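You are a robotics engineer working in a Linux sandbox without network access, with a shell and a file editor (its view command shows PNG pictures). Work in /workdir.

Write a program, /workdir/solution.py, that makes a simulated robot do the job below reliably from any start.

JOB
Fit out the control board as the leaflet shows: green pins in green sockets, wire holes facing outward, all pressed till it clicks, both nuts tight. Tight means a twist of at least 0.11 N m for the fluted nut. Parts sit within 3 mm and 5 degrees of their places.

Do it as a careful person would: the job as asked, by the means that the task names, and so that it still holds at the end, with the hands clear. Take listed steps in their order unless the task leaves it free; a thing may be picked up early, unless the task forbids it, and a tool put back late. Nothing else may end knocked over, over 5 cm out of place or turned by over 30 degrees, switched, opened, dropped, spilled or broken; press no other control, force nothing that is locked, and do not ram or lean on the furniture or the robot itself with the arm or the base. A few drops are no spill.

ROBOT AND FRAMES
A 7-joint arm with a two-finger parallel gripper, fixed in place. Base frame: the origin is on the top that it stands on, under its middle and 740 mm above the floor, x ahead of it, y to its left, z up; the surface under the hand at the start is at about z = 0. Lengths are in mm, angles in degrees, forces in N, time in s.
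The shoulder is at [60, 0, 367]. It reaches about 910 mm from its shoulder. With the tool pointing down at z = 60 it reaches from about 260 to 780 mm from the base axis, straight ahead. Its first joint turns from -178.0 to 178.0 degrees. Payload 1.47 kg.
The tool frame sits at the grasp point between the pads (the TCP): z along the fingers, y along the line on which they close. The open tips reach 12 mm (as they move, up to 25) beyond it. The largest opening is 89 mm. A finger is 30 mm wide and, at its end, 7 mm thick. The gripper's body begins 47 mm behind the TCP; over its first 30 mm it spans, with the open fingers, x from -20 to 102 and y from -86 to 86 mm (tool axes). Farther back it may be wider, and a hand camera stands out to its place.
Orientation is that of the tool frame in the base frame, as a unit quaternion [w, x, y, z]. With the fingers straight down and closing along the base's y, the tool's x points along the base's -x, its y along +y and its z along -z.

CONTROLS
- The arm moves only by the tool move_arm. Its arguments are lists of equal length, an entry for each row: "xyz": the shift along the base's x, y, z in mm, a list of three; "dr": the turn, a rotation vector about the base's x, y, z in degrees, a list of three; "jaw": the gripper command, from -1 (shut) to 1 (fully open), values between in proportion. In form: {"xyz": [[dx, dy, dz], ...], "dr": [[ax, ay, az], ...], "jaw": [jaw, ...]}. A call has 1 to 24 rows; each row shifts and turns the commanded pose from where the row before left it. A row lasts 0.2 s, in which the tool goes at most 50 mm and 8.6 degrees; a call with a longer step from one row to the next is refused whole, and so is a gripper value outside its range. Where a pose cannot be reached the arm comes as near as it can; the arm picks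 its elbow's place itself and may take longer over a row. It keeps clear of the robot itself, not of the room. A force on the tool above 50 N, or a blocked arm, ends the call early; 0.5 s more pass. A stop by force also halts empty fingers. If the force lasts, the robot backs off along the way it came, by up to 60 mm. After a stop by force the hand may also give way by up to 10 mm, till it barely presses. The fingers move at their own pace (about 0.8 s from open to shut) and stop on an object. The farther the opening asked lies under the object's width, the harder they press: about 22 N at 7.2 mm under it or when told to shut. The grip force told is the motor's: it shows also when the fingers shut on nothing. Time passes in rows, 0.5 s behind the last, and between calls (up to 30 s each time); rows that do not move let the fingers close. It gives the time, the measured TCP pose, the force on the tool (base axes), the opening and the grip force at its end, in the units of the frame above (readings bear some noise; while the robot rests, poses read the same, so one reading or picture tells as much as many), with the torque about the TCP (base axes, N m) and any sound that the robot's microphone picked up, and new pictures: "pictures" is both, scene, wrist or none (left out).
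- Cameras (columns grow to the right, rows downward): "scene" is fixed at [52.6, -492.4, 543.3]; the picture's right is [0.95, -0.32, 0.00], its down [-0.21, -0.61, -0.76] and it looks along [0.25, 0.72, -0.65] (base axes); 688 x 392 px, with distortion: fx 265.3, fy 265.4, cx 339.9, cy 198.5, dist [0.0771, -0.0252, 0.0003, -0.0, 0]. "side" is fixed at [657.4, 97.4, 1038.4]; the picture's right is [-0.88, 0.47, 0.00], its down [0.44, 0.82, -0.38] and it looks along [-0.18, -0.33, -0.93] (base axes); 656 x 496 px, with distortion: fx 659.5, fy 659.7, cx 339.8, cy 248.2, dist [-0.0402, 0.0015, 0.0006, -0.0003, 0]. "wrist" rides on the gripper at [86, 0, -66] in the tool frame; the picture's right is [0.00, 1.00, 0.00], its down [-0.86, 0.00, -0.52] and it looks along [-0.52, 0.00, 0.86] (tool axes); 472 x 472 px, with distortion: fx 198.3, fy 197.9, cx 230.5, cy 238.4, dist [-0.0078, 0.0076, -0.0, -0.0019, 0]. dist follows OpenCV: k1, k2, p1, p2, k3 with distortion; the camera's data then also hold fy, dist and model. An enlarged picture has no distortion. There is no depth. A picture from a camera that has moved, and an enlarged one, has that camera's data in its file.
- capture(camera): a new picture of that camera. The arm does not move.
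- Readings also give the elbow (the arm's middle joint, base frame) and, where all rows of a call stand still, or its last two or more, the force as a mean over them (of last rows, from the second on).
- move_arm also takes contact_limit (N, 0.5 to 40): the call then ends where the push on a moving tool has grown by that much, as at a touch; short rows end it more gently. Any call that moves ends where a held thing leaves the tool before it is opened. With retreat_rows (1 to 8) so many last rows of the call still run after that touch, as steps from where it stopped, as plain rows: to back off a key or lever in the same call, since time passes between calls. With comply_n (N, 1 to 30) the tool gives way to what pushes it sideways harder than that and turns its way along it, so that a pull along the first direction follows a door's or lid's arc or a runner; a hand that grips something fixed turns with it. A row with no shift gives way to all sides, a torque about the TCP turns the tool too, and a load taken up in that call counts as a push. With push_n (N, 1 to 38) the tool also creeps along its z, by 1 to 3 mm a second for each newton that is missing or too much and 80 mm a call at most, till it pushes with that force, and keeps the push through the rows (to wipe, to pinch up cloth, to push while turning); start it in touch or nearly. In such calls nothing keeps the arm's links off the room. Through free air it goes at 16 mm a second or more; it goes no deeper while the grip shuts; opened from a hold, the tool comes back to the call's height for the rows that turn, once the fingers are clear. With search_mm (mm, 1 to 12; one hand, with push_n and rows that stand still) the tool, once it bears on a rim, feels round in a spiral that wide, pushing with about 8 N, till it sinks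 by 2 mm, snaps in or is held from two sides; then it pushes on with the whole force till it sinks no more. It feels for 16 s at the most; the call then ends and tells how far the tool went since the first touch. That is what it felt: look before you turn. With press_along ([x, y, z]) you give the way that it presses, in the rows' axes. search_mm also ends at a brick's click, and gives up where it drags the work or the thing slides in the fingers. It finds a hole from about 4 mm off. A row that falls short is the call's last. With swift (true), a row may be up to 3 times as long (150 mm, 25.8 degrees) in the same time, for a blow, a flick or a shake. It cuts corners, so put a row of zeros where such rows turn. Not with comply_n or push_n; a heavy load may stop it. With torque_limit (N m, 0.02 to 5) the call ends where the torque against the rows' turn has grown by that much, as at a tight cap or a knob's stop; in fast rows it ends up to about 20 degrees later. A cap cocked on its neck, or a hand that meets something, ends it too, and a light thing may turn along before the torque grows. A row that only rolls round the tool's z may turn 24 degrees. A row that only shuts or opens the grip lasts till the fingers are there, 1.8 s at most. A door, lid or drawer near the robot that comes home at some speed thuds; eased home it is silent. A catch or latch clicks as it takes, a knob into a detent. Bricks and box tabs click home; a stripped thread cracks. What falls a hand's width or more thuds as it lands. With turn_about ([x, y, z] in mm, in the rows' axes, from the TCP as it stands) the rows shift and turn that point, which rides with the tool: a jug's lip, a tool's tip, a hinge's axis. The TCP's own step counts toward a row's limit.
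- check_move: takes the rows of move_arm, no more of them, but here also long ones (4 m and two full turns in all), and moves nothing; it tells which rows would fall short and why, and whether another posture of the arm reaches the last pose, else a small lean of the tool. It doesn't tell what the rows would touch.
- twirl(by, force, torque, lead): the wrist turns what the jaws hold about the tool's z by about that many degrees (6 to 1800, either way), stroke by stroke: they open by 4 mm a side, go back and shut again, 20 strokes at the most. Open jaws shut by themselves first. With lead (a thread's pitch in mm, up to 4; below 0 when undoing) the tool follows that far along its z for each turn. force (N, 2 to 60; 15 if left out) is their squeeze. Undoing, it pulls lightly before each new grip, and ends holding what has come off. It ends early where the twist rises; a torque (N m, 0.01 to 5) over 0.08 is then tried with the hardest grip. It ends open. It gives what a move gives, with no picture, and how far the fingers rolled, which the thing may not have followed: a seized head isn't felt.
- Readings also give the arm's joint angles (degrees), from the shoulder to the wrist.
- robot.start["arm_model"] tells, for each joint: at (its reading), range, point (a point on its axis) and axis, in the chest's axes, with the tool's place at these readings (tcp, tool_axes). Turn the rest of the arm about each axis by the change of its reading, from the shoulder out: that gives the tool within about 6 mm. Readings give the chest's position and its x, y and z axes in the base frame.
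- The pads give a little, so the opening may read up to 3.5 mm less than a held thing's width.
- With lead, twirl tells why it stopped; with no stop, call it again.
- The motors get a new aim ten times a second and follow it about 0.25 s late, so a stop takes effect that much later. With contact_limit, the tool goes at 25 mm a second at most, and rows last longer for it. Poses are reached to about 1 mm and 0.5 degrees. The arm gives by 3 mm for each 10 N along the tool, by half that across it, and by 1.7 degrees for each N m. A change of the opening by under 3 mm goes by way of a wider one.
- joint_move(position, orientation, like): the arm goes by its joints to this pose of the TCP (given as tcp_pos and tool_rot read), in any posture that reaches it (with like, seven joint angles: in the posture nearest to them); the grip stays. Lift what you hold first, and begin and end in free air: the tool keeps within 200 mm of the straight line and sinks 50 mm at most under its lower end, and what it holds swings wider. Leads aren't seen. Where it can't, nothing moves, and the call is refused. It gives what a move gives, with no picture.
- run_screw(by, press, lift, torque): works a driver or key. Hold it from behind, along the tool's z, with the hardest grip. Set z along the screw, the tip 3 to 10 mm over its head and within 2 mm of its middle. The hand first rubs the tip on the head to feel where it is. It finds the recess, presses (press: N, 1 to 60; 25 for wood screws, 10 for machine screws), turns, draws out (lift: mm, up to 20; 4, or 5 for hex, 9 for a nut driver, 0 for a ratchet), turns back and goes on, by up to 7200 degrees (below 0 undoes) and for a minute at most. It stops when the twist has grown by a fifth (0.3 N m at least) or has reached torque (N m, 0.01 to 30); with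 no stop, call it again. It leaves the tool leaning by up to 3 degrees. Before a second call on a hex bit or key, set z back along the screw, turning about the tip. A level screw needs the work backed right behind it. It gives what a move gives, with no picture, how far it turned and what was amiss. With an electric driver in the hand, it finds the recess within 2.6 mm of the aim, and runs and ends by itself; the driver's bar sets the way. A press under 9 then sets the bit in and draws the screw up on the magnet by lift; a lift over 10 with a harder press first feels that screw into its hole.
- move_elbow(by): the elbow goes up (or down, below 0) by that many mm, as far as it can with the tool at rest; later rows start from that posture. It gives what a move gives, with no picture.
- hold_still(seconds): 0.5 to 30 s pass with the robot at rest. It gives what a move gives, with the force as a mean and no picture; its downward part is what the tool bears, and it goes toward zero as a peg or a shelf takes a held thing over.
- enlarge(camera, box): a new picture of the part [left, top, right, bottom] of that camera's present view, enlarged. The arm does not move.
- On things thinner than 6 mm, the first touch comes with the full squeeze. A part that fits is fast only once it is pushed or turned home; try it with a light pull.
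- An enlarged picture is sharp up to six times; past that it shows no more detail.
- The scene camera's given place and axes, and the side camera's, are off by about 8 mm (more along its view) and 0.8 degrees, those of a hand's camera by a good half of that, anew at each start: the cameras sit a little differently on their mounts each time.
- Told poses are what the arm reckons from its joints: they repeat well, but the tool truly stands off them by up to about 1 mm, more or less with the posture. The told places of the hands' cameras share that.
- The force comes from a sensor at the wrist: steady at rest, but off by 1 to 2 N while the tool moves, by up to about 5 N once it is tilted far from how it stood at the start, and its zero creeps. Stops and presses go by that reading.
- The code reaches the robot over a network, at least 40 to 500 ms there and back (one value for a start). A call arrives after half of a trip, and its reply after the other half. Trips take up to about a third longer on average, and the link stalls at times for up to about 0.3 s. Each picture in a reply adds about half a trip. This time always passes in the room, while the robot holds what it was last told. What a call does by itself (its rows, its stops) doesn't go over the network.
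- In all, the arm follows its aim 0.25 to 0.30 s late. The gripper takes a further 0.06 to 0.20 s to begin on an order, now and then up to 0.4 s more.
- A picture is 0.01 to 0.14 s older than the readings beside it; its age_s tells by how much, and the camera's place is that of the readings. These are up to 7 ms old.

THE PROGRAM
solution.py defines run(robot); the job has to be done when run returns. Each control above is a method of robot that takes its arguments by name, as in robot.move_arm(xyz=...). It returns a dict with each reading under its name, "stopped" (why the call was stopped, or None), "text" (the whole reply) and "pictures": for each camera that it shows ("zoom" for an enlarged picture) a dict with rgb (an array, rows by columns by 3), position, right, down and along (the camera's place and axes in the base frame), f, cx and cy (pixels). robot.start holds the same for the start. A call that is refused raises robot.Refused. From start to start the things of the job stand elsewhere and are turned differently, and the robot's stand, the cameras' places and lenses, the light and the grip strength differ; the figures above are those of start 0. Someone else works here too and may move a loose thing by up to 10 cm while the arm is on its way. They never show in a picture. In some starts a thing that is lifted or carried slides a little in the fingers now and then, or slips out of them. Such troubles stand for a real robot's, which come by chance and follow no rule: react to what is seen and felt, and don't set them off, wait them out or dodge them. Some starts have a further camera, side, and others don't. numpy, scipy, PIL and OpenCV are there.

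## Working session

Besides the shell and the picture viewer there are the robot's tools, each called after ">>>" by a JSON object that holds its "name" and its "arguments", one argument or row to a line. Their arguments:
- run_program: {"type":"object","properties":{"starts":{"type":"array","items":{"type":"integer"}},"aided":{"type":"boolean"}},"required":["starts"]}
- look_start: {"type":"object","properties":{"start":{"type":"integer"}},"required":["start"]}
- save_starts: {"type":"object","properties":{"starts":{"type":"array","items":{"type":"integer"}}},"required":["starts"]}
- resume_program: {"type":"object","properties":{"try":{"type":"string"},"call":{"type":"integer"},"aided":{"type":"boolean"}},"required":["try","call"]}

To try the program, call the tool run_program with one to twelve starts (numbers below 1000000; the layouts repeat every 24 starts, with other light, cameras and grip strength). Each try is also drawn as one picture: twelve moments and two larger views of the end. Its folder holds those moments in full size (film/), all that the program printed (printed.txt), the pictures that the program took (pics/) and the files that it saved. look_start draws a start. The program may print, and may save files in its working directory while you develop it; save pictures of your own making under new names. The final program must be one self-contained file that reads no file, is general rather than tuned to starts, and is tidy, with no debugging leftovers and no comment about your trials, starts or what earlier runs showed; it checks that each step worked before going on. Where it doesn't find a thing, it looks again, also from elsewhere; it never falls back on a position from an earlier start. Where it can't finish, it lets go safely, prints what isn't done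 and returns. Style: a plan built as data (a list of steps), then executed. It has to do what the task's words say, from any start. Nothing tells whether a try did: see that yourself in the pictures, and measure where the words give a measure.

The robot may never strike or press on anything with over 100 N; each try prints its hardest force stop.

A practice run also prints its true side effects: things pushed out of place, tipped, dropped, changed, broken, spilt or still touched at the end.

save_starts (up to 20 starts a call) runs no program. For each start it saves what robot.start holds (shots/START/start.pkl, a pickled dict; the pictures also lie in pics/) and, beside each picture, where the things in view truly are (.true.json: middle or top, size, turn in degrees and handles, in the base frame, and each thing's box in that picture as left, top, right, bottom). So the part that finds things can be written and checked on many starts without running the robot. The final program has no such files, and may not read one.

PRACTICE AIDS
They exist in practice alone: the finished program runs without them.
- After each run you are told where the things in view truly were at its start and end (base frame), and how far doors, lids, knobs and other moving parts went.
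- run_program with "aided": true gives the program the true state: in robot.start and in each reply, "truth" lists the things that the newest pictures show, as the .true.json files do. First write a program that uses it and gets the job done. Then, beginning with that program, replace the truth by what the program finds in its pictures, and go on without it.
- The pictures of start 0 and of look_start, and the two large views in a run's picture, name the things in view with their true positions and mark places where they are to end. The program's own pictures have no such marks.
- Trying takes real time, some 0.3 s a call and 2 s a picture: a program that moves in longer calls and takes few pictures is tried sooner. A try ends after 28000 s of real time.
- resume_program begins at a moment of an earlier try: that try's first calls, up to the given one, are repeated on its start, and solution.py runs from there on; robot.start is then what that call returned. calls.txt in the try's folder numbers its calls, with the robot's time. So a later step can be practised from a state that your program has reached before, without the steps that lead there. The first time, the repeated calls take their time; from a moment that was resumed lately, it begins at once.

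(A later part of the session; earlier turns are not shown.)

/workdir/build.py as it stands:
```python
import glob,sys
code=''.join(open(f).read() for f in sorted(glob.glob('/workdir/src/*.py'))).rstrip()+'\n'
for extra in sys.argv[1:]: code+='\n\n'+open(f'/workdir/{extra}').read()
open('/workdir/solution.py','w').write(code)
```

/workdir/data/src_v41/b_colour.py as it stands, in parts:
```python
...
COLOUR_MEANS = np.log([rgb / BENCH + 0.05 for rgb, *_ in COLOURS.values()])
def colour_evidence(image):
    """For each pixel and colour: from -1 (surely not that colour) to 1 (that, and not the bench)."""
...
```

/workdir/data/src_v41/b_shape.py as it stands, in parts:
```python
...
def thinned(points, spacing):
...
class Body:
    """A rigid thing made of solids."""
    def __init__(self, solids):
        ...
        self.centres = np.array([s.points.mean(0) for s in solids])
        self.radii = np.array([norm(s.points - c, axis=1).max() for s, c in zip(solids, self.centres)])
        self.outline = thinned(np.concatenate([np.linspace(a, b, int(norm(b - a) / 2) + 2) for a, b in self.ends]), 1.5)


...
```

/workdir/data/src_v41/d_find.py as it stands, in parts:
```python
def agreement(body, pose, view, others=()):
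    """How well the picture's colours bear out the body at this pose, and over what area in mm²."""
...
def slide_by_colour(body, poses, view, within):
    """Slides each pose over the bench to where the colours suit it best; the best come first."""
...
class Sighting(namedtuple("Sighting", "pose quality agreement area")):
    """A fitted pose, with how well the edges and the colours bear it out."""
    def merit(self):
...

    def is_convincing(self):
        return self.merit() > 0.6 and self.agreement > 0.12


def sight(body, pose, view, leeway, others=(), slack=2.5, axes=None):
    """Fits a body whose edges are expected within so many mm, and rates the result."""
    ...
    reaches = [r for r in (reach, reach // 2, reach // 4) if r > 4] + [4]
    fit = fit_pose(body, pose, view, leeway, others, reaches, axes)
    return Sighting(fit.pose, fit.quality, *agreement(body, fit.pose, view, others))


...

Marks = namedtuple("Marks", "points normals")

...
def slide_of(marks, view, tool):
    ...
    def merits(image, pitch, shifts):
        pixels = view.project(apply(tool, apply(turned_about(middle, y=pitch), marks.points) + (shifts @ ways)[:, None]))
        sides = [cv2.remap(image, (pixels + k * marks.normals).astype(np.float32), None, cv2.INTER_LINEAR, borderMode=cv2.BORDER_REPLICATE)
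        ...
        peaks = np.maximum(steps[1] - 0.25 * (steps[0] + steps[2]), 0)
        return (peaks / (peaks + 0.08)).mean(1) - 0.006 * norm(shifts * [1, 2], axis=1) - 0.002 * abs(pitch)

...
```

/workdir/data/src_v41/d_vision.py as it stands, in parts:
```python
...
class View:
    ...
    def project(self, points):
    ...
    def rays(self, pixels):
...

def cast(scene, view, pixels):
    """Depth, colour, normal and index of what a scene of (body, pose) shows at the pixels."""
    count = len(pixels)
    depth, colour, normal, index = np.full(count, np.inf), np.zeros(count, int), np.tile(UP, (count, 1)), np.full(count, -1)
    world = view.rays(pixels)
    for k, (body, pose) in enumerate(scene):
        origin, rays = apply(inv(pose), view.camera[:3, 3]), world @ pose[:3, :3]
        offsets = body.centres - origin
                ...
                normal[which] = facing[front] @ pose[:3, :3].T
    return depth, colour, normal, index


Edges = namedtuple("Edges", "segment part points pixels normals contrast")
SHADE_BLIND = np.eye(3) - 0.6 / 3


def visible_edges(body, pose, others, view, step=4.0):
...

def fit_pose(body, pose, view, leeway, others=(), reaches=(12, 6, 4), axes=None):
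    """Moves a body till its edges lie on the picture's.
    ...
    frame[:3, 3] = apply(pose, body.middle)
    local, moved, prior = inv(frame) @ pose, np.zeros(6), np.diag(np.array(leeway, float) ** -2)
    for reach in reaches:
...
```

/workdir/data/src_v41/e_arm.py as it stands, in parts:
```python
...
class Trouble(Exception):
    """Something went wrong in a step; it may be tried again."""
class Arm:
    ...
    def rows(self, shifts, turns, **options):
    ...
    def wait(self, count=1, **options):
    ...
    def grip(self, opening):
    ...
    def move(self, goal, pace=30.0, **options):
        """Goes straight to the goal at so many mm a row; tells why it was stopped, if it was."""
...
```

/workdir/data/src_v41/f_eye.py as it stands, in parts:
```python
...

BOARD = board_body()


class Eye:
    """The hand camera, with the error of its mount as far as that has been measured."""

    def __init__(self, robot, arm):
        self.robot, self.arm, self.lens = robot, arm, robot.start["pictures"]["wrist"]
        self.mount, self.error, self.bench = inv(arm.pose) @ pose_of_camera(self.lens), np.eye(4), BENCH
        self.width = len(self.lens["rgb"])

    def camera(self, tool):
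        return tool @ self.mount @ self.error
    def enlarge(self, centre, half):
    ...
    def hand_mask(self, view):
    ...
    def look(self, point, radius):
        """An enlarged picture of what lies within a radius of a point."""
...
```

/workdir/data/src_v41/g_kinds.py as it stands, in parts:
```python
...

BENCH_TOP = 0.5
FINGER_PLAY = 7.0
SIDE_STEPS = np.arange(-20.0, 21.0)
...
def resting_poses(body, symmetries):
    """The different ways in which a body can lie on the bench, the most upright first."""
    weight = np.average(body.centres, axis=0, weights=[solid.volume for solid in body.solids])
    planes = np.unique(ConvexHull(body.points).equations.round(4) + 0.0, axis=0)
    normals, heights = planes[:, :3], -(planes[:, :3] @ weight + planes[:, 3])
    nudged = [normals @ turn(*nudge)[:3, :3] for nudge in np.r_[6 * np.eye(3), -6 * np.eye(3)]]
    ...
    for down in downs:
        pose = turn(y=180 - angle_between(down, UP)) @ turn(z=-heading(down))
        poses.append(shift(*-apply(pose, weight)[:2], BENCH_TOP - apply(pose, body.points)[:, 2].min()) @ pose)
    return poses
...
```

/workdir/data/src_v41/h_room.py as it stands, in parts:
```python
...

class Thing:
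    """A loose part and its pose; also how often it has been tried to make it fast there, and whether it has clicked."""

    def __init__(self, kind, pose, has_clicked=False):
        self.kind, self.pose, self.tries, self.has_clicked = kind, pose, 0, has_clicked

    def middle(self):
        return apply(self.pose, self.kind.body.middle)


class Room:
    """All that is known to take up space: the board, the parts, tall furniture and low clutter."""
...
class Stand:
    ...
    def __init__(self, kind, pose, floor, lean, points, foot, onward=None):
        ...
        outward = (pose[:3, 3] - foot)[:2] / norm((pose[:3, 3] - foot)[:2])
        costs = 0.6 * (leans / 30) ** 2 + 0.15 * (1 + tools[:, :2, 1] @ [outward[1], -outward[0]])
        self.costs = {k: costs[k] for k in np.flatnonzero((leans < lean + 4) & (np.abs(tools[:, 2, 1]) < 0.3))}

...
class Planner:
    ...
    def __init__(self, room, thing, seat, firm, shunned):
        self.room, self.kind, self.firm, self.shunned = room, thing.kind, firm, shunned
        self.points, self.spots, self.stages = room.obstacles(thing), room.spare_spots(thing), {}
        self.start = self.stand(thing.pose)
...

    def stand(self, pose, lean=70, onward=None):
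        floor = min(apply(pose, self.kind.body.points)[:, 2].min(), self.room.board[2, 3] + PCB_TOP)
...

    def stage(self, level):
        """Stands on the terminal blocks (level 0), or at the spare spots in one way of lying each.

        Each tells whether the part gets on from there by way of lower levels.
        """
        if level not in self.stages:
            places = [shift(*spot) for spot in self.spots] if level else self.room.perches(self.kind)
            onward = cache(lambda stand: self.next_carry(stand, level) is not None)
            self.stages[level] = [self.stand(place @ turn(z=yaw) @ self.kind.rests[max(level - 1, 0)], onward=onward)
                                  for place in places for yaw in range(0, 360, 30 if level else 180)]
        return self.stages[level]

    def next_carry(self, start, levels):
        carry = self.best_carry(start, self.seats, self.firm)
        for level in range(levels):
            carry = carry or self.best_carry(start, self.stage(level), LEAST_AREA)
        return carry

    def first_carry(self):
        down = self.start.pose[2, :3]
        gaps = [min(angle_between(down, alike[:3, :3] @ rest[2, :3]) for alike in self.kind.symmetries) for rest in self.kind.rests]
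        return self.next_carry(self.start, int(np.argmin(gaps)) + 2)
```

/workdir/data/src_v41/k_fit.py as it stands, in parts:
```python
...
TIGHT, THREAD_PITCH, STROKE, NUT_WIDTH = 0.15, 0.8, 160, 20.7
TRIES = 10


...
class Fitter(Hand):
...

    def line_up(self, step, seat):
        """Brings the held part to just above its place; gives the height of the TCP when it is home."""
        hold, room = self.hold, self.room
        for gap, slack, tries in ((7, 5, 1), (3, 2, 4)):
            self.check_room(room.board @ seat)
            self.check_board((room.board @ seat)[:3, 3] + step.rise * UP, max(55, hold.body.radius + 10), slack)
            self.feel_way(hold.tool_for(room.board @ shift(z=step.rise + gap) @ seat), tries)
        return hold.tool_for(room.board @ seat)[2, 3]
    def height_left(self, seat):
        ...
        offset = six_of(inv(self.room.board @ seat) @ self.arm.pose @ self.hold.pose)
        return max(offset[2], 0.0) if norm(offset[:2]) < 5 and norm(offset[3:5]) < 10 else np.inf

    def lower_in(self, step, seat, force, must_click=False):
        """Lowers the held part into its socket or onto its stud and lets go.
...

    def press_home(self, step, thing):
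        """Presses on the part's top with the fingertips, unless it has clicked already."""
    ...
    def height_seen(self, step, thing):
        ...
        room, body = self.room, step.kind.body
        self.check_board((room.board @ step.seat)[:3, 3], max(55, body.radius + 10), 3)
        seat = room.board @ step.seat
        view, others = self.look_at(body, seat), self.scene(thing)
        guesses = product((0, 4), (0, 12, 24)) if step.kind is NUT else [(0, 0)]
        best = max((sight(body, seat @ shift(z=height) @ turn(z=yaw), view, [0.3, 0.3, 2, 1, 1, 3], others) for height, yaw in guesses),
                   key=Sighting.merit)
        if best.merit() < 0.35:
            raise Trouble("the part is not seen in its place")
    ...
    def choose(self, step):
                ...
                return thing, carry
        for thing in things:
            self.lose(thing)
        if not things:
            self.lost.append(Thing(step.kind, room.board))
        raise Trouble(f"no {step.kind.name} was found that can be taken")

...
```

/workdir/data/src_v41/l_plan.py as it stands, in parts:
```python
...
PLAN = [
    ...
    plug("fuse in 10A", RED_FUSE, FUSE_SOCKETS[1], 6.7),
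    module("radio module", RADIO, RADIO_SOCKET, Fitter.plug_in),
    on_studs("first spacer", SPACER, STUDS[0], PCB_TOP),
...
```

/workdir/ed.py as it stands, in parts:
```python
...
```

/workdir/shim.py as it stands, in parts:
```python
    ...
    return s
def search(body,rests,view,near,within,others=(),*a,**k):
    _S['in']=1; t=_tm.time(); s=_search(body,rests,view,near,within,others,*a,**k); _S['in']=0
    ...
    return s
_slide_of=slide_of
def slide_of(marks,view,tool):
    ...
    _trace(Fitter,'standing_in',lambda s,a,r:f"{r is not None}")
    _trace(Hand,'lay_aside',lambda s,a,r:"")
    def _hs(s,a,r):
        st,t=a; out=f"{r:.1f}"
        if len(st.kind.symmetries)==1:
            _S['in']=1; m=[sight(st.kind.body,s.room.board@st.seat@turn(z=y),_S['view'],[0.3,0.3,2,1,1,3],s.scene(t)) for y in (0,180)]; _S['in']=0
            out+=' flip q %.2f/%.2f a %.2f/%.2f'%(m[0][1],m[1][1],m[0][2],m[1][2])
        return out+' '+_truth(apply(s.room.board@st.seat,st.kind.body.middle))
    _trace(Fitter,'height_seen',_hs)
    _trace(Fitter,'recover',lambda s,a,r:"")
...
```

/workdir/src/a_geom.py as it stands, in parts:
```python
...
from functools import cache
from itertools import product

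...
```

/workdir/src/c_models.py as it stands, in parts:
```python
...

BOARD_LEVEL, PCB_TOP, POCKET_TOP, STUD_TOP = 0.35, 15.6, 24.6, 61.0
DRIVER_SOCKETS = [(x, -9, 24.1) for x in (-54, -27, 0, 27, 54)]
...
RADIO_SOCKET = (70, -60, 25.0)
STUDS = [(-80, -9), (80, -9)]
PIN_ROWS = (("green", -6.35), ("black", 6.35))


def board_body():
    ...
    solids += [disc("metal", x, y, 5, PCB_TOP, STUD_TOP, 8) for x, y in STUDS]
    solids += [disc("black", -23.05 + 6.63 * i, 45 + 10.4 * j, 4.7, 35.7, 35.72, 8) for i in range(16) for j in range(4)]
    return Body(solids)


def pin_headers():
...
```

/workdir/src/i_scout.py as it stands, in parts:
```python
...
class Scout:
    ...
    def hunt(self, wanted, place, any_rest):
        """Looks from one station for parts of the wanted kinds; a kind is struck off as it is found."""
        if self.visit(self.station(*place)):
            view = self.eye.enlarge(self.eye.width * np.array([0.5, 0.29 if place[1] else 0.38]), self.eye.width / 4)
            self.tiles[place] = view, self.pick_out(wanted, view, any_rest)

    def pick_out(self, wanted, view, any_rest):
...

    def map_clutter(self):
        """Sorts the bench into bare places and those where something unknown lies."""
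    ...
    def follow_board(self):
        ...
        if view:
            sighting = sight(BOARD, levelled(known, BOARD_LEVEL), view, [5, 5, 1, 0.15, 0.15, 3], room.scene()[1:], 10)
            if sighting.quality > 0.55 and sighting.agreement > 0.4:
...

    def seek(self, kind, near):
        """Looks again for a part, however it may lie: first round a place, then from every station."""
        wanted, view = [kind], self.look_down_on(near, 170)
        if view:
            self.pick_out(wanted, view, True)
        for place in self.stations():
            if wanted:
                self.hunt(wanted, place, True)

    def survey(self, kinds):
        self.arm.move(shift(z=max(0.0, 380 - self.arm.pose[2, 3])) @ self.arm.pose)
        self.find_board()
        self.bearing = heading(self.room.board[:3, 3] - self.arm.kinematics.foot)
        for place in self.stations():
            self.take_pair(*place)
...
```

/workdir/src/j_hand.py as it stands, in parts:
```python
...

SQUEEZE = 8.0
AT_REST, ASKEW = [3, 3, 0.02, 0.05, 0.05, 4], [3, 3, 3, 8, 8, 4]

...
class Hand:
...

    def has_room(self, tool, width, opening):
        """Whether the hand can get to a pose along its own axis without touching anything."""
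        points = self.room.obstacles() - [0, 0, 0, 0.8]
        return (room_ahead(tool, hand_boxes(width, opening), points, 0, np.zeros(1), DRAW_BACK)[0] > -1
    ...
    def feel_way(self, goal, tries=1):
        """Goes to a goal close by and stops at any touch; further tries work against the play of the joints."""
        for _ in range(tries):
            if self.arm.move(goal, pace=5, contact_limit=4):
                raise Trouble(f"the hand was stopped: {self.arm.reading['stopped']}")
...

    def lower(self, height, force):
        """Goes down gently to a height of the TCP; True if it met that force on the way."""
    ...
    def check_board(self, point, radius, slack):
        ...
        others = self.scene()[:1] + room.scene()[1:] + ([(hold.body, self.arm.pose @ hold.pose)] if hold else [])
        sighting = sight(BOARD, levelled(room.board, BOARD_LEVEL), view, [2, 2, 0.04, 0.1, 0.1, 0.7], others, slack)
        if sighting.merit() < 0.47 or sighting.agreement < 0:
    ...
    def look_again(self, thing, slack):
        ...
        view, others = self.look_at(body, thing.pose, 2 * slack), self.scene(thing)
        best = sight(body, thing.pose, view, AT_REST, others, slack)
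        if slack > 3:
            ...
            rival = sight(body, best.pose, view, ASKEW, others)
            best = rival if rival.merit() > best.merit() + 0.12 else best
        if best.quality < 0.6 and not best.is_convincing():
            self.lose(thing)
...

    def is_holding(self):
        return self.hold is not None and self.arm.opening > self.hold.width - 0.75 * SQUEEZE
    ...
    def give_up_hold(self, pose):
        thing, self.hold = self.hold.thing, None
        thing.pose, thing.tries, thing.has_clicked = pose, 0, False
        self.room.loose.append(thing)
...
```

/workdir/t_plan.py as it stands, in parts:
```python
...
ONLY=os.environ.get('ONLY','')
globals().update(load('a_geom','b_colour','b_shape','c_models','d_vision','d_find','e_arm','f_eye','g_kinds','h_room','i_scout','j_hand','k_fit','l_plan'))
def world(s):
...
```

```bash
cd /workdir && cat > e1.py <<'EOF'
from ed import *
sub('c_models',"STUDS = [(-80, -9), (80, -9)]\n","STUDS = [(-80, -9), (80, -9)]\nVENT_PITCH = 6.63\n")
sub('c_models',"-23.05 + 6.63 * i","-23.05 + VENT_PITCH * i")
# axes param out
sub('d_find',"def sight(body, pose, view, leeway, others=(), slack=2.5, axes=None):","def sight(body, pose, view, leeway, others=(), slack=2.5):")
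sub('d_find',"others, reaches, axes)","others, reaches)")
cut('d_vision',"def fit_pose(","    local, moved, prior",'''def fit_pose(body, pose, view, leeway, others=(), reaches=(12, 6, 4)):
    """Moves a body till its edges lie on the picture's; leeway tells how far it may shift along and turn about each axis."""
    frame = shift(*apply(pose, body.middle))
''')
sub('f_eye','''BOARD = board_body()

''','''BOARD = board_body()


def sight_board(pose, view, leeway, others, slack):
    """Fits the board, and makes sure that the fit is not off by one vent of the power supply."""
    best = sight(BOARD, levelled(pose, BOARD_LEVEL), view, leeway, others, slack)
    for rival in [best.pose @ shift(x=side * VENT_PITCH) for side in (-1, 1)]:
        if agreement(BOARD, rival, view, others)[0] > best.agreement:
            best = max(best, sight(BOARD, rival, view, leeway, others), key=Sighting.merit)
    return best

''')
sub('j_hand',"sighting = sight(BOARD, levelled(room.board, BOARD_LEVEL), view, [2, 2, 0.04, 0.1, 0.1, 0.7], others, slack)","sighting = sight_board(room.board, view, [2, 2, 0.04, 0.1, 0.1, 0.7], others, slack)")
sub('i_scout',"sighting = sight(BOARD, levelled(known, BOARD_LEVEL), view, [5, 5, 1, 0.15, 0.15, 3], room.scene()[1:], 10)","sighting = sight_board(known, view, [5, 5, 0.3, 0.15, 0.15, 3], room.scene()[1:], 10)")
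cut('j_hand',"        for _ in range(tries):\n            if self.arm.move(goal, pace=5","    def lower(",'''        for tried in range(tries):
            if self.arm.move(goal, pace=5, contact_limit=4):
                raise Trouble(f"the hand was stopped: {self.arm.reading['stopped']}")
            askew = np.radians(six_of(goal @ inv(self.arm.pose))[5]) * (self.hold.body.radius if self.hold else 0)
            if norm([*(goal - self.arm.pose)[:2, 3], askew]) < 0.4 + 0.08 * tried:
                break

''')
sub('d_find','''        pixels = view.project(apply(tool, apply(turned_about(middle, y=pitch), marks.points) + (shifts @ ways)[:, None]))''','''        slides = shifts @ ways
        pixels = view.project(apply(tool, apply(turned_about(middle, y=pitch), marks.points) + slides[:, None]))''')
sub('d_find',"- 0.006 * norm(shifts * [1, 2], axis=1) -","- 0.004 * norm(slides, axis=1) - 0.012 * np.abs(slides[:, 0]) -")
sub('k_fit',"((7, 5, 1), (3, 2, 4))","((7, 5, 1), (3, 2, 6))")
sub('k_fit','''            self.check_board((room.board @ seat)[:3, 3] + step.rise * UP, max(55, hold.body.radius + 10), slack)
''','''            self.check_place(step, slack)
''')
sub('k_fit','''    def line_up(self, step, seat):''','''    def check_place(self, step, slack):
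        self.check_board((self.room.board @ step.seat)[:3, 3] + step.rise * UP, max(55, step.kind.body.radius + 10), slack)

    def line_up(self, step, seat):''')
cut('k_fit',"    def lower_in(","    def press_home(",'''    def lower_in(self, step, seat, force, bite=2, must_click=False):
        """Lowers the held part into its socket or onto its stud, at least by the bite, and lets go.

        Where it lands on the rim it is pushed, then made to feel round, then lined up anew.
        """
        arm, rim = self.arm, step.rise - bite
        self.hover(self.hold.tool_for(self.room.board @ seat))
        for radius in SEARCH_RADII:
            home = self.line_up(step, seat)
            self.lower(home - 5, force)
            if rim < self.height_left(seat) < np.inf:
                arm.wait(6, push_n=force, press_along=[0, 0, -1])
                if rim < self.height_left(seat) < np.inf:
                    arm.wait(4, push_n=force, press_along=[0, 0, -1], search_mm=radius)
                if not arm.clicked:
                    self.lower(home - 5, force / 2)
                if not arm.clicked:
                    self.check_place(step, 6)
            if must_click and not arm.clicked:
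                self.lower(home - 7, force + 4)
            left = self.height_left(seat)
            if arm.clicked or left < rim and (not must_click or radius == SEARCH_RADII[-1]):
                return self.let_go(self.room.board @ shift(z=left) @ seat)
            if arm.move(shift(z=home + step.rise + 12 - arm.pose[2, 3]) @ arm.pose, pace=2, contact_limit=8):
                break
        raise Trouble("the part found no way in")

    def click_on(self, step, seat):
        self.lower_in(step, seat, 9, must_click=True)

    def push_on(self, step, seat):
        self.lower_in(step, seat, 14, must_click=True)

    def plug_in(self, step, seat):
        self.lower_in(step, seat, 9)

    def slip_on(self, step, seat):
        self.lower_in(step, seat, 5, bite=10)

''')
sub('k_fit',"norm(offset[:2]) < 5 and norm(offset[3:5]) < 10","norm(offset[:2]) < 3.5 and norm(offset[3:5]) < 10")
sub('k_fit',"TRIES = 10\n","SEARCH_RADII = 1.5, 2, 3\nTRIES = 10\n")
sub('k_fit',"        self.check_board((room.board @ step.seat)[:3, 3], max(55, body.radius + 10), 3)\n","        self.check_board((room.board @ step.seat)[:3, 3], max(55, body.radius + 10), 5)\n")
sub('k_fit',"[0.3, 0.3, 2, 1, 1, 3]","[0.5, 0.5, 2, 1, 1, 3]")
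sub('k_fit',"if best.merit() < 0.35:","if best.merit() < (0.35 if thing.has_clicked else 0.65):")
sub('l_plan',"RADIO_SOCKET, Fitter.plug_in)","RADIO_SOCKET, Fitter.push_on)")
EOF
python3 e1.py; ls runs | tr '\n' ' '; ls data; grep -n "BLUE" runs/014_start3/log.txt | head
```

```text
002_start0 003_start0 004_start0 005_start0 006_start0 007_start0 008_start11 009_start0 010_start1 010_start10 010_start11 010_start2 010_start3 010_start4 010_start5 010_start6 010_start7 010_start8 010_start9 011_start0 012_start4 013_start3 014_start0 014_start1 014_start10 014_start11 014_start2 014_start3 014_start4 014_start5 014_start6 014_start7 014_start8 014_start9 015_start1 016_start1 017_start0 017_start1 018_start0 018_start1 019_start0 019_start1 020_start0 020_start1 020_start2 020_start4 021_start5 021_start6 021_start7 021_start8 022_start10 022_start11 022_start8 022_start9 023_start0 023_start11 023_start4 023_start9 0.pkl
1.pkl
10.pkl
11.pkl
2.pkl
3.pkl
4.pkl
5.pkl
6.pkl
7.pkl
8.pkl
9.pkl
cal.pkl
col.pkl
src_v3
src_v41
w021_5.pkl
w021_6.pkl
w021_7.pkl
w021_8.pkl
world0.pkl
world1.pkl
world10.pkl
world11.pkl
world2.pkl
world3.pkl
world4.pkl
world5.pkl
world6.pkl
world7.pkl
world8.pkl
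world9.pkl
126:[156]   search BLUE_FUSE 1 at [ 286.18 -141.83    3.  ] yaw -165 tilt 90 q 0.48 a 0.83 0.3s
```

```bash
cd /workdir && ls runs/014_start3/v015* runs/014_start3/v016* | head -20; python3 - <<'EOF'
import json,glob
for f in glob.glob('shots/3/pics/*scene*.true.json')[:1]:
    for t in json.load(open(f)) if isinstance(json.load(open(f)),list) else json.load(open(f)).get('things'): print({k:v for k,v in t.items() if k in('name','centre','yaw','tilt','size')})
EOF
python3 mont.py /tmp/m.png 2 1 runs/014_start3/v0156* shots/3/pics/000_wrist.png
```

```text
runs/014_start3/v0150_s_NUT.jpg
runs/014_start3/v0154_s_AXIS_DRIVER.jpg
runs/014_start3/v0155_s_ORANGE_TERMINAL.jpg
runs/014_start3/v0156_s_BLUE_FUSE.jpg
runs/014_start3/v0157_s_BRACKET.jpg
runs/014_start3/v0158_s_NUT.jpg
runs/014_start3/v0159_s_NUT.jpg
runs/014_start3/v0160_s_NUT.jpg
runs/014_start3/v0161_s_NUT.jpg
runs/014_start3/v0162_s_NUT.jpg
runs/014_start3/v0163_s_NUT.jpg
runs/014_start3/v0167_s_GREEN_TERMINAL.jpg
runs/014_start3/v0168_s_GREEN_TERMINAL.jpg
runs/014_start3/v0169_s_RED_FUSE.jpg
{'name': 'control board', 'centre': [450.0, -263.0, 31.0], 'size': [200.0, 180.0, 62.0], 'yaw': 180.0, 'tilt': 0}
{'name': 'tall spacer', 'centre': [745.0, -56.0, 16.0], 'size': [14.0, 14.0, 32.0], 'yaw': -43.0, 'tilt': 0}
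{'name': 'tall spacer', 'centre': [662.0, -25.0, 16.0], 'size': [14.0, 14.0, 32.0], 'yaw': 107.0, 'tilt': 0}
{'name': 'fan bracket', 'centre': [285.0, -295.0, 7.0], 'size': [178.0, 46.0, 13.0], 'yaw': -92.0, 'tilt': 0}
{'name': 'axis driver', 'centre': [389.0, -68.0, 11.0], 'size': [17.0, 20.0, 22.0], 'yaw': -94.0, 'tilt': 0}
{'name': 'axis driver', 'centre': [577.0, -180.0, 11.0], 'size': [17.0, 20.0, 22.0], 'yaw': -178.0, 'tilt': 0}
{'name': 'axis driver', 'centre': [577.0, -63.0, 11.0], 'size': [17.0, 20.0, 22.0], 'yaw': 75.0, 'tilt': 0}
{'name': 'extruder driver', 'centre': [651.0, -303.0, 11.0], 'size': [17.0, 20.0, 22.0], 'yaw': 71.0, 'tilt': 0}
{'name': 'extruder driver', 'centre': [496.0, -76.0, 11.0], 'size': [17.0, 20.0, 22.0], 'yaw': 54.0, 'tilt': 0}
{'name': 'radio module', 'centre': [547.0, 41.0, 7.0], 'size': [17.0, 25.0, 14.0], 'yaw': 166.0, 'tilt': 0}
{'name': 'terminal block', 'centre': [330.0, -310.0, 12.0], 'size': [16.0, 12.0, 23.0], 'yaw': -88.0, 'tilt': 0}
{'name': 'terminal block', 'centre': [216.0, -327.0, 12.0], 'size': [16.0, 12.0, 23.0], 'yaw': -118.0, 'tilt': 0}
{'name': 'terminal block', 'centre': [334.0, -49.0, 12.0], 'size': [16.0, 12.0, 23.0], 'yaw': -90.0, 'tilt': 0}
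{'name': 'flat fuse', 'centre': [289.0, -141.0, 5.0], 'size': [5.0, 19.0, 19.0], 'yaw': -88.0, 'tilt': 91}
{'name': 'flat fuse', 'centre': [138.0, -333.0, 3.0], 'size': [5.0, 19.0, 19.0], 'yaw': 139.0, 'tilt': 90}
{'name': 'fluted nut', 'centre': [266.0, -104.0, 6.0], 'size': [21.0, 21.0, 11.0], 'yaw': 131.0, 'tilt': 0}
```

View /tmp/m.png

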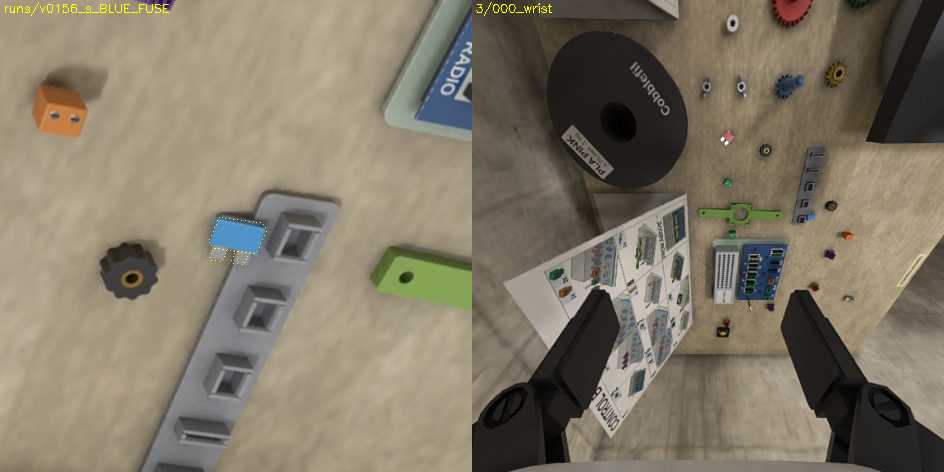

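```bash
cd /workdir && cat > e2.py <<'EOF'
from ed import *
# trace / cast
cut('d_vision',"def cast(scene, view, pixels):","    depth, colour, normal, index = np.full",'''def trace(scene, source, directions):
    """Depth, colour, normal and index of what rays from a source meet in a scene of (body, pose)."""
    count = len(directions)
''')
sub('d_vision',"    world = view.rays(pixels)\n","")
sub('d_vision',"origin, rays = apply(inv(pose), view.camera[:3, 3]), world @ pose[:3, :3]","origin, rays = apply(inv(pose), source), directions @ pose[:3, :3]")
sub('d_vision','''    return depth, colour, normal, index

''','''    return depth, colour, normal, index


def cast(scene, view, pixels):
    return trace(scene, view.camera[:3, 3], view.rays(pixels))

''')
sub('b_shape',"        self.radii =","        self.weight = np.average(self.centres, axis=0, weights=[s.volume for s in solids])\n        self.radii =")
sub('g_kinds',"    weight = np.average(body.centres, axis=0, weights=[solid.volume for solid in body.solids])\n","")
sub('g_kinds',"planes[:, :3] @ weight +","planes[:, :3] @ body.weight +")
sub('g_kinds',"-apply(pose, weight)[:2]","-apply(pose, body.weight)[:2]")
sub('g_kinds',"        pose = turn(y=180 - angle_between(down, UP)) @ turn(z=-heading(down))\n","        pose = facing_down(down)\n")
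sub('a_geom','''180 / 0''','') if 0 else None
s=open('src/a_geom.py').read().rstrip()+'''


def facing_down(direction):
    """The turn that takes a direction to straight down."""
    return turn(y=180 - angle_between(direction, UP)) @ turn(z=-heading(direction))


'''
open('src/a_geom.py','w').write(s)
sub('g_kinds',"BENCH_TOP = 0.5\n","")
sub('c_models',"BOARD_LEVEL, PCB_TOP, POCKET_TOP, STUD_TOP = 0.35, 15.6, 24.6, 61.0","BENCH_TOP, BOARD_LEVEL, PCB_TOP, POCKET_TOP, STUD_TOP = 0.5, 0.35, 15.6, 24.6, 61.0")
sub('c_models','''for i in range(16) for j in range(4)]
    return Body(solids)''','''for i in range(16) for j in range(4)]
    board = Body(solids)
    board.outline = np.r_[board.outline, np.mgrid[-82:-24:4.0, 36:84:4.0, 35.7:36].reshape(3, -1).T]
    return board''')
# search
cut('d_find',"def search(body","Marks = namedtuple",'''def unlike(poses, count):
    """The first so many poses that are turned well away from each other."""
    chosen = []
    for pose in poses:
        if len(chosen) < count and all(norm(six_of(inv(other) @ pose)[3:]) > 25 for other in chosen):
            chosen.append(pose)
    return chosen


def search(body, rests, view, near, within, others=(), sag=0.5):
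    """Finds a body that lies in one of its resting poses, turned any way, near a place on the bench."""
    trials = [shift(*near[:2]) @ turn(z=yaw) @ rest for rest in rests for yaw in range(0, 360, 15)]
    sightings = []
    for lead in unlike(slide_by_colour(body, trials, view, within), 2 + len(rests)):
        finer = [turned_about(apply(lead, body.middle), z=angle) @ lead for angle in (-9, -6, -3, 0, 3, 6, 9)]
        pose = slide_by_colour(body, finer, view, body.radius / 6)[0]
        sightings.append(sight(body, pose, view, [5, 5, sag, 0.5, 0.5, 8], others, body.radius / 25 + 1.5))
    return max(sightings, key=Sighting.support)


def painted_over(view, scene):
    """The view with the bench's colour in place of all that the scene explains."""
    _, colour, _, index = cast(scene, view, np.mgrid[0:view.size[0]:2.0, 0:view.size[1]:2.0].T.reshape(-1, 2))
    due = np.where(index < 0, 0, colour).reshape(-1, (view.size[0] + 1) // 2)
    evidence, plain = colour_evidence(view.image), copy(view)
    plain.image = view.image.copy()
    for k in np.unique(due[due > 0]):
        near = cv2.resize(cv2.dilate((due == k).astype(np.uint8), np.ones((5, 5))), view.size.tolist()) > 0
        plain.image[near & (evidence[..., k] > evidence.max(-1) - 0.25)] = np.exp(COLOUR_MEANS[0])
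    return plain


def settled(body, pose, view, scene):
    """Moves a body along the line of sight till it rests on the scene or the bench."""
    ray = view.camera[:3, 3] - apply(pose, body.middle)
    ray, points = ray / ray[2], apply(pose, thinned(body.outline, 2.5))
    rises = BENCH_TOP - points[:, 2].min() + np.arange(0, 75, 0.5)
    points = points + rises[:, None, None] * ray
    low, high = points.min((0, 1)) - 2, points.max((0, 1)) + 2
    grid = np.mgrid[low[0]:high[0], low[1]:high[1], 0:1][..., 0].transpose(1, 2, 0)
    source = (low + high) / 2 + 1e4 * UP
    heights = source[2] * (1 - trace(scene, source, grid.reshape(-1, 3) - source)[0])
    heights = ndimage.minimum_filter(np.maximum(heights, 0).reshape(grid.shape[:2]), 3)
    sunk = heights[tuple(np.rint(points - low).astype(int).T[:2])].T > points[..., 2] + 0.3
    return shift(*rises[sunk.sum(1).argmin()] * ray) @ pose


def search_askew(body, view, near, within, scene):
    """Finds a body that lies any way near a point, on or against the things of a scene."""
    downs = [apply(turn(z=137.5 * k), [np.sqrt(1 - z * z), 0, z]) for k, z in enumerate(np.linspace(-1, 1, 70))]
    trials = [shift(*near) @ turn(z=yaw) @ facing_down(down) @ shift(*-body.middle) for down in downs for yaw in range(0, 360, 20)]
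    sightings = []
    for pose in unlike(slide_by_colour(body, trials, painted_over(view, scene), within), 24):
        for leeway in ([3, 3, 0.5, 12, 12, 12], [2, 2, 0.3, 4, 4, 4]):
            sighting = sight(body, settled(body, pose, view, scene), view, leeway, scene)
            pose = sighting.pose
        sightings.append(sighting)
    return max(sightings, key=Sighting.support)


''')
sub('d_find','''    def is_convincing(self):''','''    def support(self):
        return max(self.agreement, 0) * self.area * (0.3 + self.quality)

    def is_convincing(self):''')
# Thing, planner
cut('h_room',"class Thing:","    def middle(",'''class Thing:
    """A loose part and its pose.

    askew: it rests on something unforeseen, so that its pose is only roughly known.
    tries: how often it has been tried to make it fast there. has_clicked: it was heard to click there.
    """

    def __init__(self, kind, pose, askew=False, has_clicked=False):
        self.kind, self.pose, self.askew, self.tries, self.has_clicked = kind, pose, askew, 0, has_clicked

''')
sub('h_room',"(np.abs(tools[:, 2, 1]) < 0.3))}","(np.abs(tools[:, 2, 1]) < 0.6))}")
sub('h_room',"costs = 0.6 * (leans / 30) ** 2 +","costs = 0.6 * (leans / 30) ** 2 + 4 * tools[:, 2, 1] ** 2 +")
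cut('h_room',"        self.points, self.spots, self.stages = ","    def stand(",'''        self.points, self.spots, self.start, self.askew = room.obstacles(thing), room.spare_spots(thing), thing.pose, thing.askew
        self.stages = {0: [self.stand(room.board @ seat @ alike, self.kind.lean) for alike in self.kind.symmetries]}

''')
cut('h_room',"    def stage(self, level):",None,'''    def stage(self, level):
        """Stands in the seat (level 0), on the terminal blocks (1), or at the spare spots in one way of lying each.

        All but the seats tell whether the part gets on from there by way of lower levels.
        """
        if level not in self.stages:
            places = [shift(*spot) for spot in self.spots] if level > 1 else self.room.perches(self.kind)
            onward = cache(lambda stand: self.next_carry(stand, range(level)) is not None)
            self.stages[level] = [self.stand(place @ turn(z=yaw) @ self.kind.rests[max(level - 2, 0)], onward=onward)
                                  for place in places for yaw in range(0, 360, 30 if level > 1 else 180)]
        return self.stages[level]

    def next_carry(self, start, levels):
        carries = (self.best_carry(start, self.stage(level), LEAST_AREA if level else self.firm) for level in levels)
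        return next(filter(None, carries), None)

    def first_carry(self):
        """A part that lies askew is first laid on the bench, where it can be taken exactly."""
        return self.next_carry(self.stand(self.start), range(2 if self.askew else 0, len(self.kind.rests) + 2))


''')
# scout
sub('i_scout','''    def map_clutter(self):''','''    def pick_out_askew(self, kind, view):
        """Looks at each patch of the kind's colour that nothing known explains, also on the board; True if the part is found."""
        body, scene = kind.body, self.room.scene()
        mask = (colour_evidence(painted_over(view, scene).image)[..., kind.colours].max(-1) > 0.4) & ~self.eye.hand_mask(view)
        for spot, _ in blobs(view, mask, 0.15 * body.radius ** 2, 4 * body.radius ** 2, 0)[:3]:
            depth = min(cast(scene, view, view.project([spot]))[0][0], view.depth(spot))
            spot += (view.camera[:3, 3] - spot) * (1 - (depth - 6) / view.depth(spot))
            sighting = search_askew(body, self.eye.look(spot, 1.4 * body.radius + 10), spot, 0.5 * body.radius + 5, scene)
            if sighting.is_convincing():
                self.room.loose.append(Thing(kind, sighting.pose, askew=True))
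                return True
        return False

    def map_clutter(self):''')
cut('i_scout',"    def seek(self","    def survey(",'''    def seek(self, kind, near):
        """Looks again for a part, however it may lie: round a place, on the board, then from every station."""
        wanted, view = [kind], self.look_down_on(near, 170)
        if view:
            self.pick_out(wanted, view, True)
        for place in (near, self.room.board[:3, 3]):
            view = self.look_down_on(place, 130, 240) if wanted else None
            if view and self.pick_out_askew(kind, view):
                return
        for place in self.stations():
            if wanted and self.hunt(wanted, place, True) and wanted and self.pick_out_askew(kind, self.tiles[place][0]):
                return

''')
sub('i_scout','''        """Looks from one station for parts of the wanted kinds; a kind is struck off as it is found."""
        if self.visit(self.station(*place)):
            view = self.eye.enlarge(self.eye.width * np.array([0.5, 0.29 if place[1] else 0.38]), self.eye.width / 4)
            self.tiles[place] = view, self.pick_out(wanted, view, any_rest)
''','''        """Looks from a station for parts of the wanted kinds and strikes off those found; gives the view, if it got there."""
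        if not self.visit(self.station(*place)):
            return None
        view = self.eye.enlarge(self.eye.width * np.array([0.5, 0.29 if place[1] else 0.38]), self.eye.width / 4)
        self.tiles[place] = view, self.pick_out(wanted, view, any_rest)
        return view
''')
sub('i_scout','''            if wanted and self.hunt(wanted, place, True) and wanted and self.pick_out_askew(kind, self.tiles[place][0]):
                return''','''            view = self.hunt(wanted, place, True) if wanted else None
            if not wanted or view and self.pick_out_askew(kind, view):
                return''')
# hand
sub('j_hand',"AT_REST, ASKEW = [3, 3, 0.02, 0.05, 0.05, 4], [3, 3, 3, 8, 8, 4]","SQUEEZE_X")
sub('j_hand',"SQUEEZE = 8.0\nSQUEEZE_X","SQUEEZE, DRAG = 8.0, 30.0\nAT_REST, PROPPED, ASKEW = [3, 3, 0.02, 0.05, 0.05, 4], [3, 3, 0.5, 4, 4, 4], [3, 3, 3, 8, 8, 4]")
sub('j_hand','''    def has_room(self, tool, width, opening):''','''    def has_room(self, tool, width, opening, without=None):''')
sub('j_hand',"points = self.room.obstacles() - [0, 0, 0, 0.8]","points = self.room.obstacles(without) - [0, 0, 0, 0.8]")
sub('j_hand',"best = sight(body, thing.pose, view, AT_REST, others, slack)","best = sight(body, thing.pose, view, PROPPED if thing.askew else AT_REST, others, slack)")
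sub('j_hand',"            best = rival if rival.merit() > best.merit() + 0.12 else best\n","            if rival.merit() > best.merit() + 0.12:\n                best, thing.askew = rival, True\n")
sub('j_hand',"thing.pose, thing.tries, thing.has_clicked = pose, 0, False","thing.pose, thing.askew, thing.tries, thing.has_clicked = pose, False, 0, False")
sub('j_hand','''    def is_holding(self):''','''    def drags(self, thing):
        """Poses of the shut hand with a fingertip's edge on the part, each with a shift toward more room; the best first."""
        body, points, foot = thing.kind.body, self.room.obstacles(thing), self.arm.kinematics.foot
        outline = apply(thing.pose, body.outline)
        top = np.r_[apply(thing.pose, body.weight)[:2], outline[:, 2].max()]
        walls = KDTree(points[points[:, 2] > outline[:, 2].min() + 2, :2])

        def merit(way):
            space = [min(walls.query((outline + part * way)[:, :2])[0].min(), 15) for part in (0.15, 0.3, 0.6, 1)]
            return sum(space) - 0.1 * abs(norm(top + way - foot) - 500)

        for way, lean, yaw in product(sorted(ring(0, DRAG), key=merit)[:-6:-1], (30, -30, 50), (180, 140, 220, 100, 260, 50, 310, 0)):
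            tool = shift(*top) @ turn(z=heading(top - foot) + yaw) @ turn(y=lean) @ TOOL_DOWN @ shift(15 * np.sign(lean), 0, -tip_reach(0))
            if not is_like(tool, self.shunned) and all(self.has_room(shift(*part * way) @ tool, 0, 0, thing) for part in (0, 0.5, 1)):
                yield tool, way

    def drag_clear(self, thing):
        """Drags a part that can't be gripped where it lies; it is to be looked for again afterwards."""
        arm, planned = self.arm, thing.middle()
        for tool, way in islice(self.drags(thing), 1):
            self.hover(tool)
            arm.grip(FULL_OPENING / 2)
            self.look_again(thing, 4)
            if norm(thing.middle() - planned) < 4:
                tool = shift(*thing.middle() - planned) @ tool
                arm.grip(0)
                self.feel_way(shift(z=6) @ tool, tries=2)
                if self.lower(tool[2, 3] - 6, 2):
                    arm.rows([way / 15] * 15, np.zeros((15, 3)), push_n=3, press_along=[0, 0, -1], contact_limit=8)
                self.draw_back()

    def is_holding(self):''')
sub('a_geom',"from itertools import product","from itertools import islice, product")
sub('k_fit','''        for thing in things:
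            self.lose(thing)
        if not things:
            self.lost.append(Thing(step.kind, room.board))
''','''        if things:
            self.drag_clear(things[0])
        else:
            self.lost.append(Thing(step.kind, room.board))
        for thing in things:
            self.lose(thing)
''')
# shim
sub('shim.py',"_slide_of=slide_of",'''_sa=search_askew
def search_askew(body,view,near,within,scene):
    _S['in']=1; t=_tm.time(); s=_sa(body,view,near,within,scene); _S['in']=0; m=apply(s.pose,body.middle)
    log('  askew',_name(body),'at',m,'tilt %.0f'%angle_between(s.pose[:3,2],UP),'q %.2f a %.2f'%s[1:3],'%.1fs'%(_tm.time()-t),_truth(m)); _overlay(view,[(body,s.pose)]+list(scene),'a_'+_name(body))
    _pk.dump(dict(name=_name(body),near=near,within=within,scene=[(_name(b),p) for b,p in scene],camera=view.camera,bench=view.bench,truth=_S.get('truth')),open(f'a{_S["calls"]:04d}.pkl','wb'))
    return s
_slide_of=slide_of''')
sub('shim.py',"    _trace(Hand,'lay_aside',lambda s,a,r:\"\")\n","""    _trace(Hand,'lay_aside',lambda s,a,r:"")
    _trace(Hand,'drag_clear',lambda s,a,r:f"{a[0].middle()}")
    _poa=Scout.pick_out_askew
    def _pa(s,kind,view):
        _pk.dump(dict(name=_name(kind.body),scene=[(_name(b),p) for b,p in s.room.scene()],camera=view.camera,bench=view.bench,truth=_S.get('truth'),tool=s.arm.pose),open(f'w{_S["calls"]:04d}.pkl','wb'))
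        return _poa(s,kind,view)
    Scout.pick_out_askew=_pa
""")
EOF
python3 e2.py && python3 build.py shim.py; cat t_plan.py; python3 - <<'EOF'
exec(open('/workdir/rp.py').read())
for lean in (30,-30):
    t=turn(y=lean)@TOOL_DOWN
    print(lean,[apply(t,[x,0,tip_reach(0)]) for x in (-15,15)])
EOF
```

```text
from dev import *
import sys,time,os
ONLY=os.environ.get('ONLY','')
globals().update(load('a_geom','b_colour','b_shape','c_models','d_vision','d_find','e_arm','f_eye','g_kinds','h_room','i_scout','j_hand','k_fit','l_plan'))
def world(s):
    w=pickle.load(open(f'data/world{s}.pkl','rb')); room=Room(Kinematics(w['start'])); room.board=w['board']; room.tall=w['tall']; room.tall_tree=KDTree(room.tall); room.clutter=w['clutter']; room.bare=w['bare']
    room.loose=[Thing(globals()[n],p) for n,p in w['loose']]
    for t in room.loose:
        if t.kind is SPACER: room.clutter=room.clutter[norm((room.clutter-t.middle())[:,:2],axis=1)>40]
    return room
def lean(T): return angle_between(T[:3,2],-UP)
def simulate(room,thing,seat):
    out=''
    for n in range(4):
        t=time.time(); c=None
        for least in (thing.kind.firm,.6*thing.kind.firm):
            c=c or Planner(room,thing,seat,least,()).first_carry()
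        if c is None: return out+'NONE(%.0f,%.0f %.0fs)'%(*thing.middle()[:2],time.time()-t)
        out+='%s%.0f/%.0f w%.0f a%.0f%s '%('>' if n else '',lean(thing.pose@c.tool),lean(c.goal.pose@c.tool),c.width,c.area,('P' if c.goal.pose[2,3]>35 and c.goal.onward else '')+(' %.0fs'%(time.time()-t) if time.time()-t>1.5 else ''))
        thing.pose=c.goal.pose
        if c.goal.onward is None: break
    return out
if __name__=='__main__':
  for s in map(int,sys.argv[1:]):
    room=world(s); L=[]
    for st in PLAN:
        kind,seat=st.kind,st.seat
        thing=min([t for t in room.loose if t.kind is kind],key=lambda t:abs(norm(t.middle()-room.kinematics.foot)-500))
        L.append(kind.name[:2].upper()+kind.name.split()[-1][:1]+' '+simulate(room,thing,st.seat) if ONLY in kind.name else ''); room.loose.remove(thing); room.fitted.append(st)
    print(s,'|'.join(filter(None,L)),flush=True)
30 [array([  0.89,   0.  , -28.45]), array([-25.09,   0.  , -13.45])]
-30 [array([ 25.09,   0.  , -13.45]), array([ -0.89,   0.  , -28.45])]
```

```bash
cd /workdir && cat > t_x.py <<'EOF'
def run(robot):
    robot=_Robot(robot); f=Fitter(robot); _load(f,robot); arm=f.arm; t=_tm.time()
    cfg=eval(open('/workdir/steps.txt').read()); key=int(round(robot.start['tcp_pos'][0])); steps,drops=cfg.get(key,cfg[None]); drops=list(drops)
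    rng=np.random.default_rng(key+cfg.get('seed',0)); pick=Hand.pick_up
    def pick_drop(s,thing,carry):
        ok=pick(s,thing,carry); k=PLAN.index(s.still_to_do([PLAN[i] for i in steps])[0])
        if ok and k in drops:
            drops.remove(k); p=apply(s.room.board,[rng.uniform(-65,65),rng.uniform(-65,45),95])
            T=shift(*p)@turn(z=heading(p-arm.kinematics.foot)+180)@turn(y=15)@TOOL_DOWN
            s.scout.travel(T); w=s.hold.width; arm.grip(w+25); arm.grip(w-SQUEEZE); log('DROPPED',thing.kind.name,'at',p)
        return ok
    Hand.pick_up=pick_drop
    try: f.work_through([PLAN[k] for k in steps])
    except Trouble as e: print('NOT DONE',e)
    f.withdraw(); print('real %.0f'%(_tm.time()-t))
EOF
python3 - <<'EOF'
import pickle
for n in range(12): print(n,pickle.load(open(f'/workdir/data/world{n}.pkl','rb'))['start']['tcp_pos'],end='; ')
EOF
```

```text
0 [440.9, 141.3, 345.9]; 1 [366.3, -270.4, 267.8]; 2 [220.1, 294.1, 265.0]; 3 [196.0, -377.3, 342.4]; 4 [437.3, -151.7, 330.6]; 5 [430.4, 55.5, 312.0]; 6 [102.8, -451.9, 282.5]; 7 [439.7, -133.4, 303.9]; 8 [330.7, -404.1, 339.3]; 9 [415.4, -204.6, 349.0]; 10 [185.1, -423.6, 319.7]; 11 [352.9, -232.2, 273.4]; 
```

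```bash
cd /workdir && echo "{None:([0,1,3,5,7,8,10,11],[1,3,5,8,10,11]), 196:([5,7,8,9],[]), 437:([0,2,4,5,6,7,9,10,12],[2,4,7,9,10,12])}" > steps.txt && python3 build.py shim.py t_steps.py t_x.py && python3 -c "import solution"
```

```text
(no output)
```

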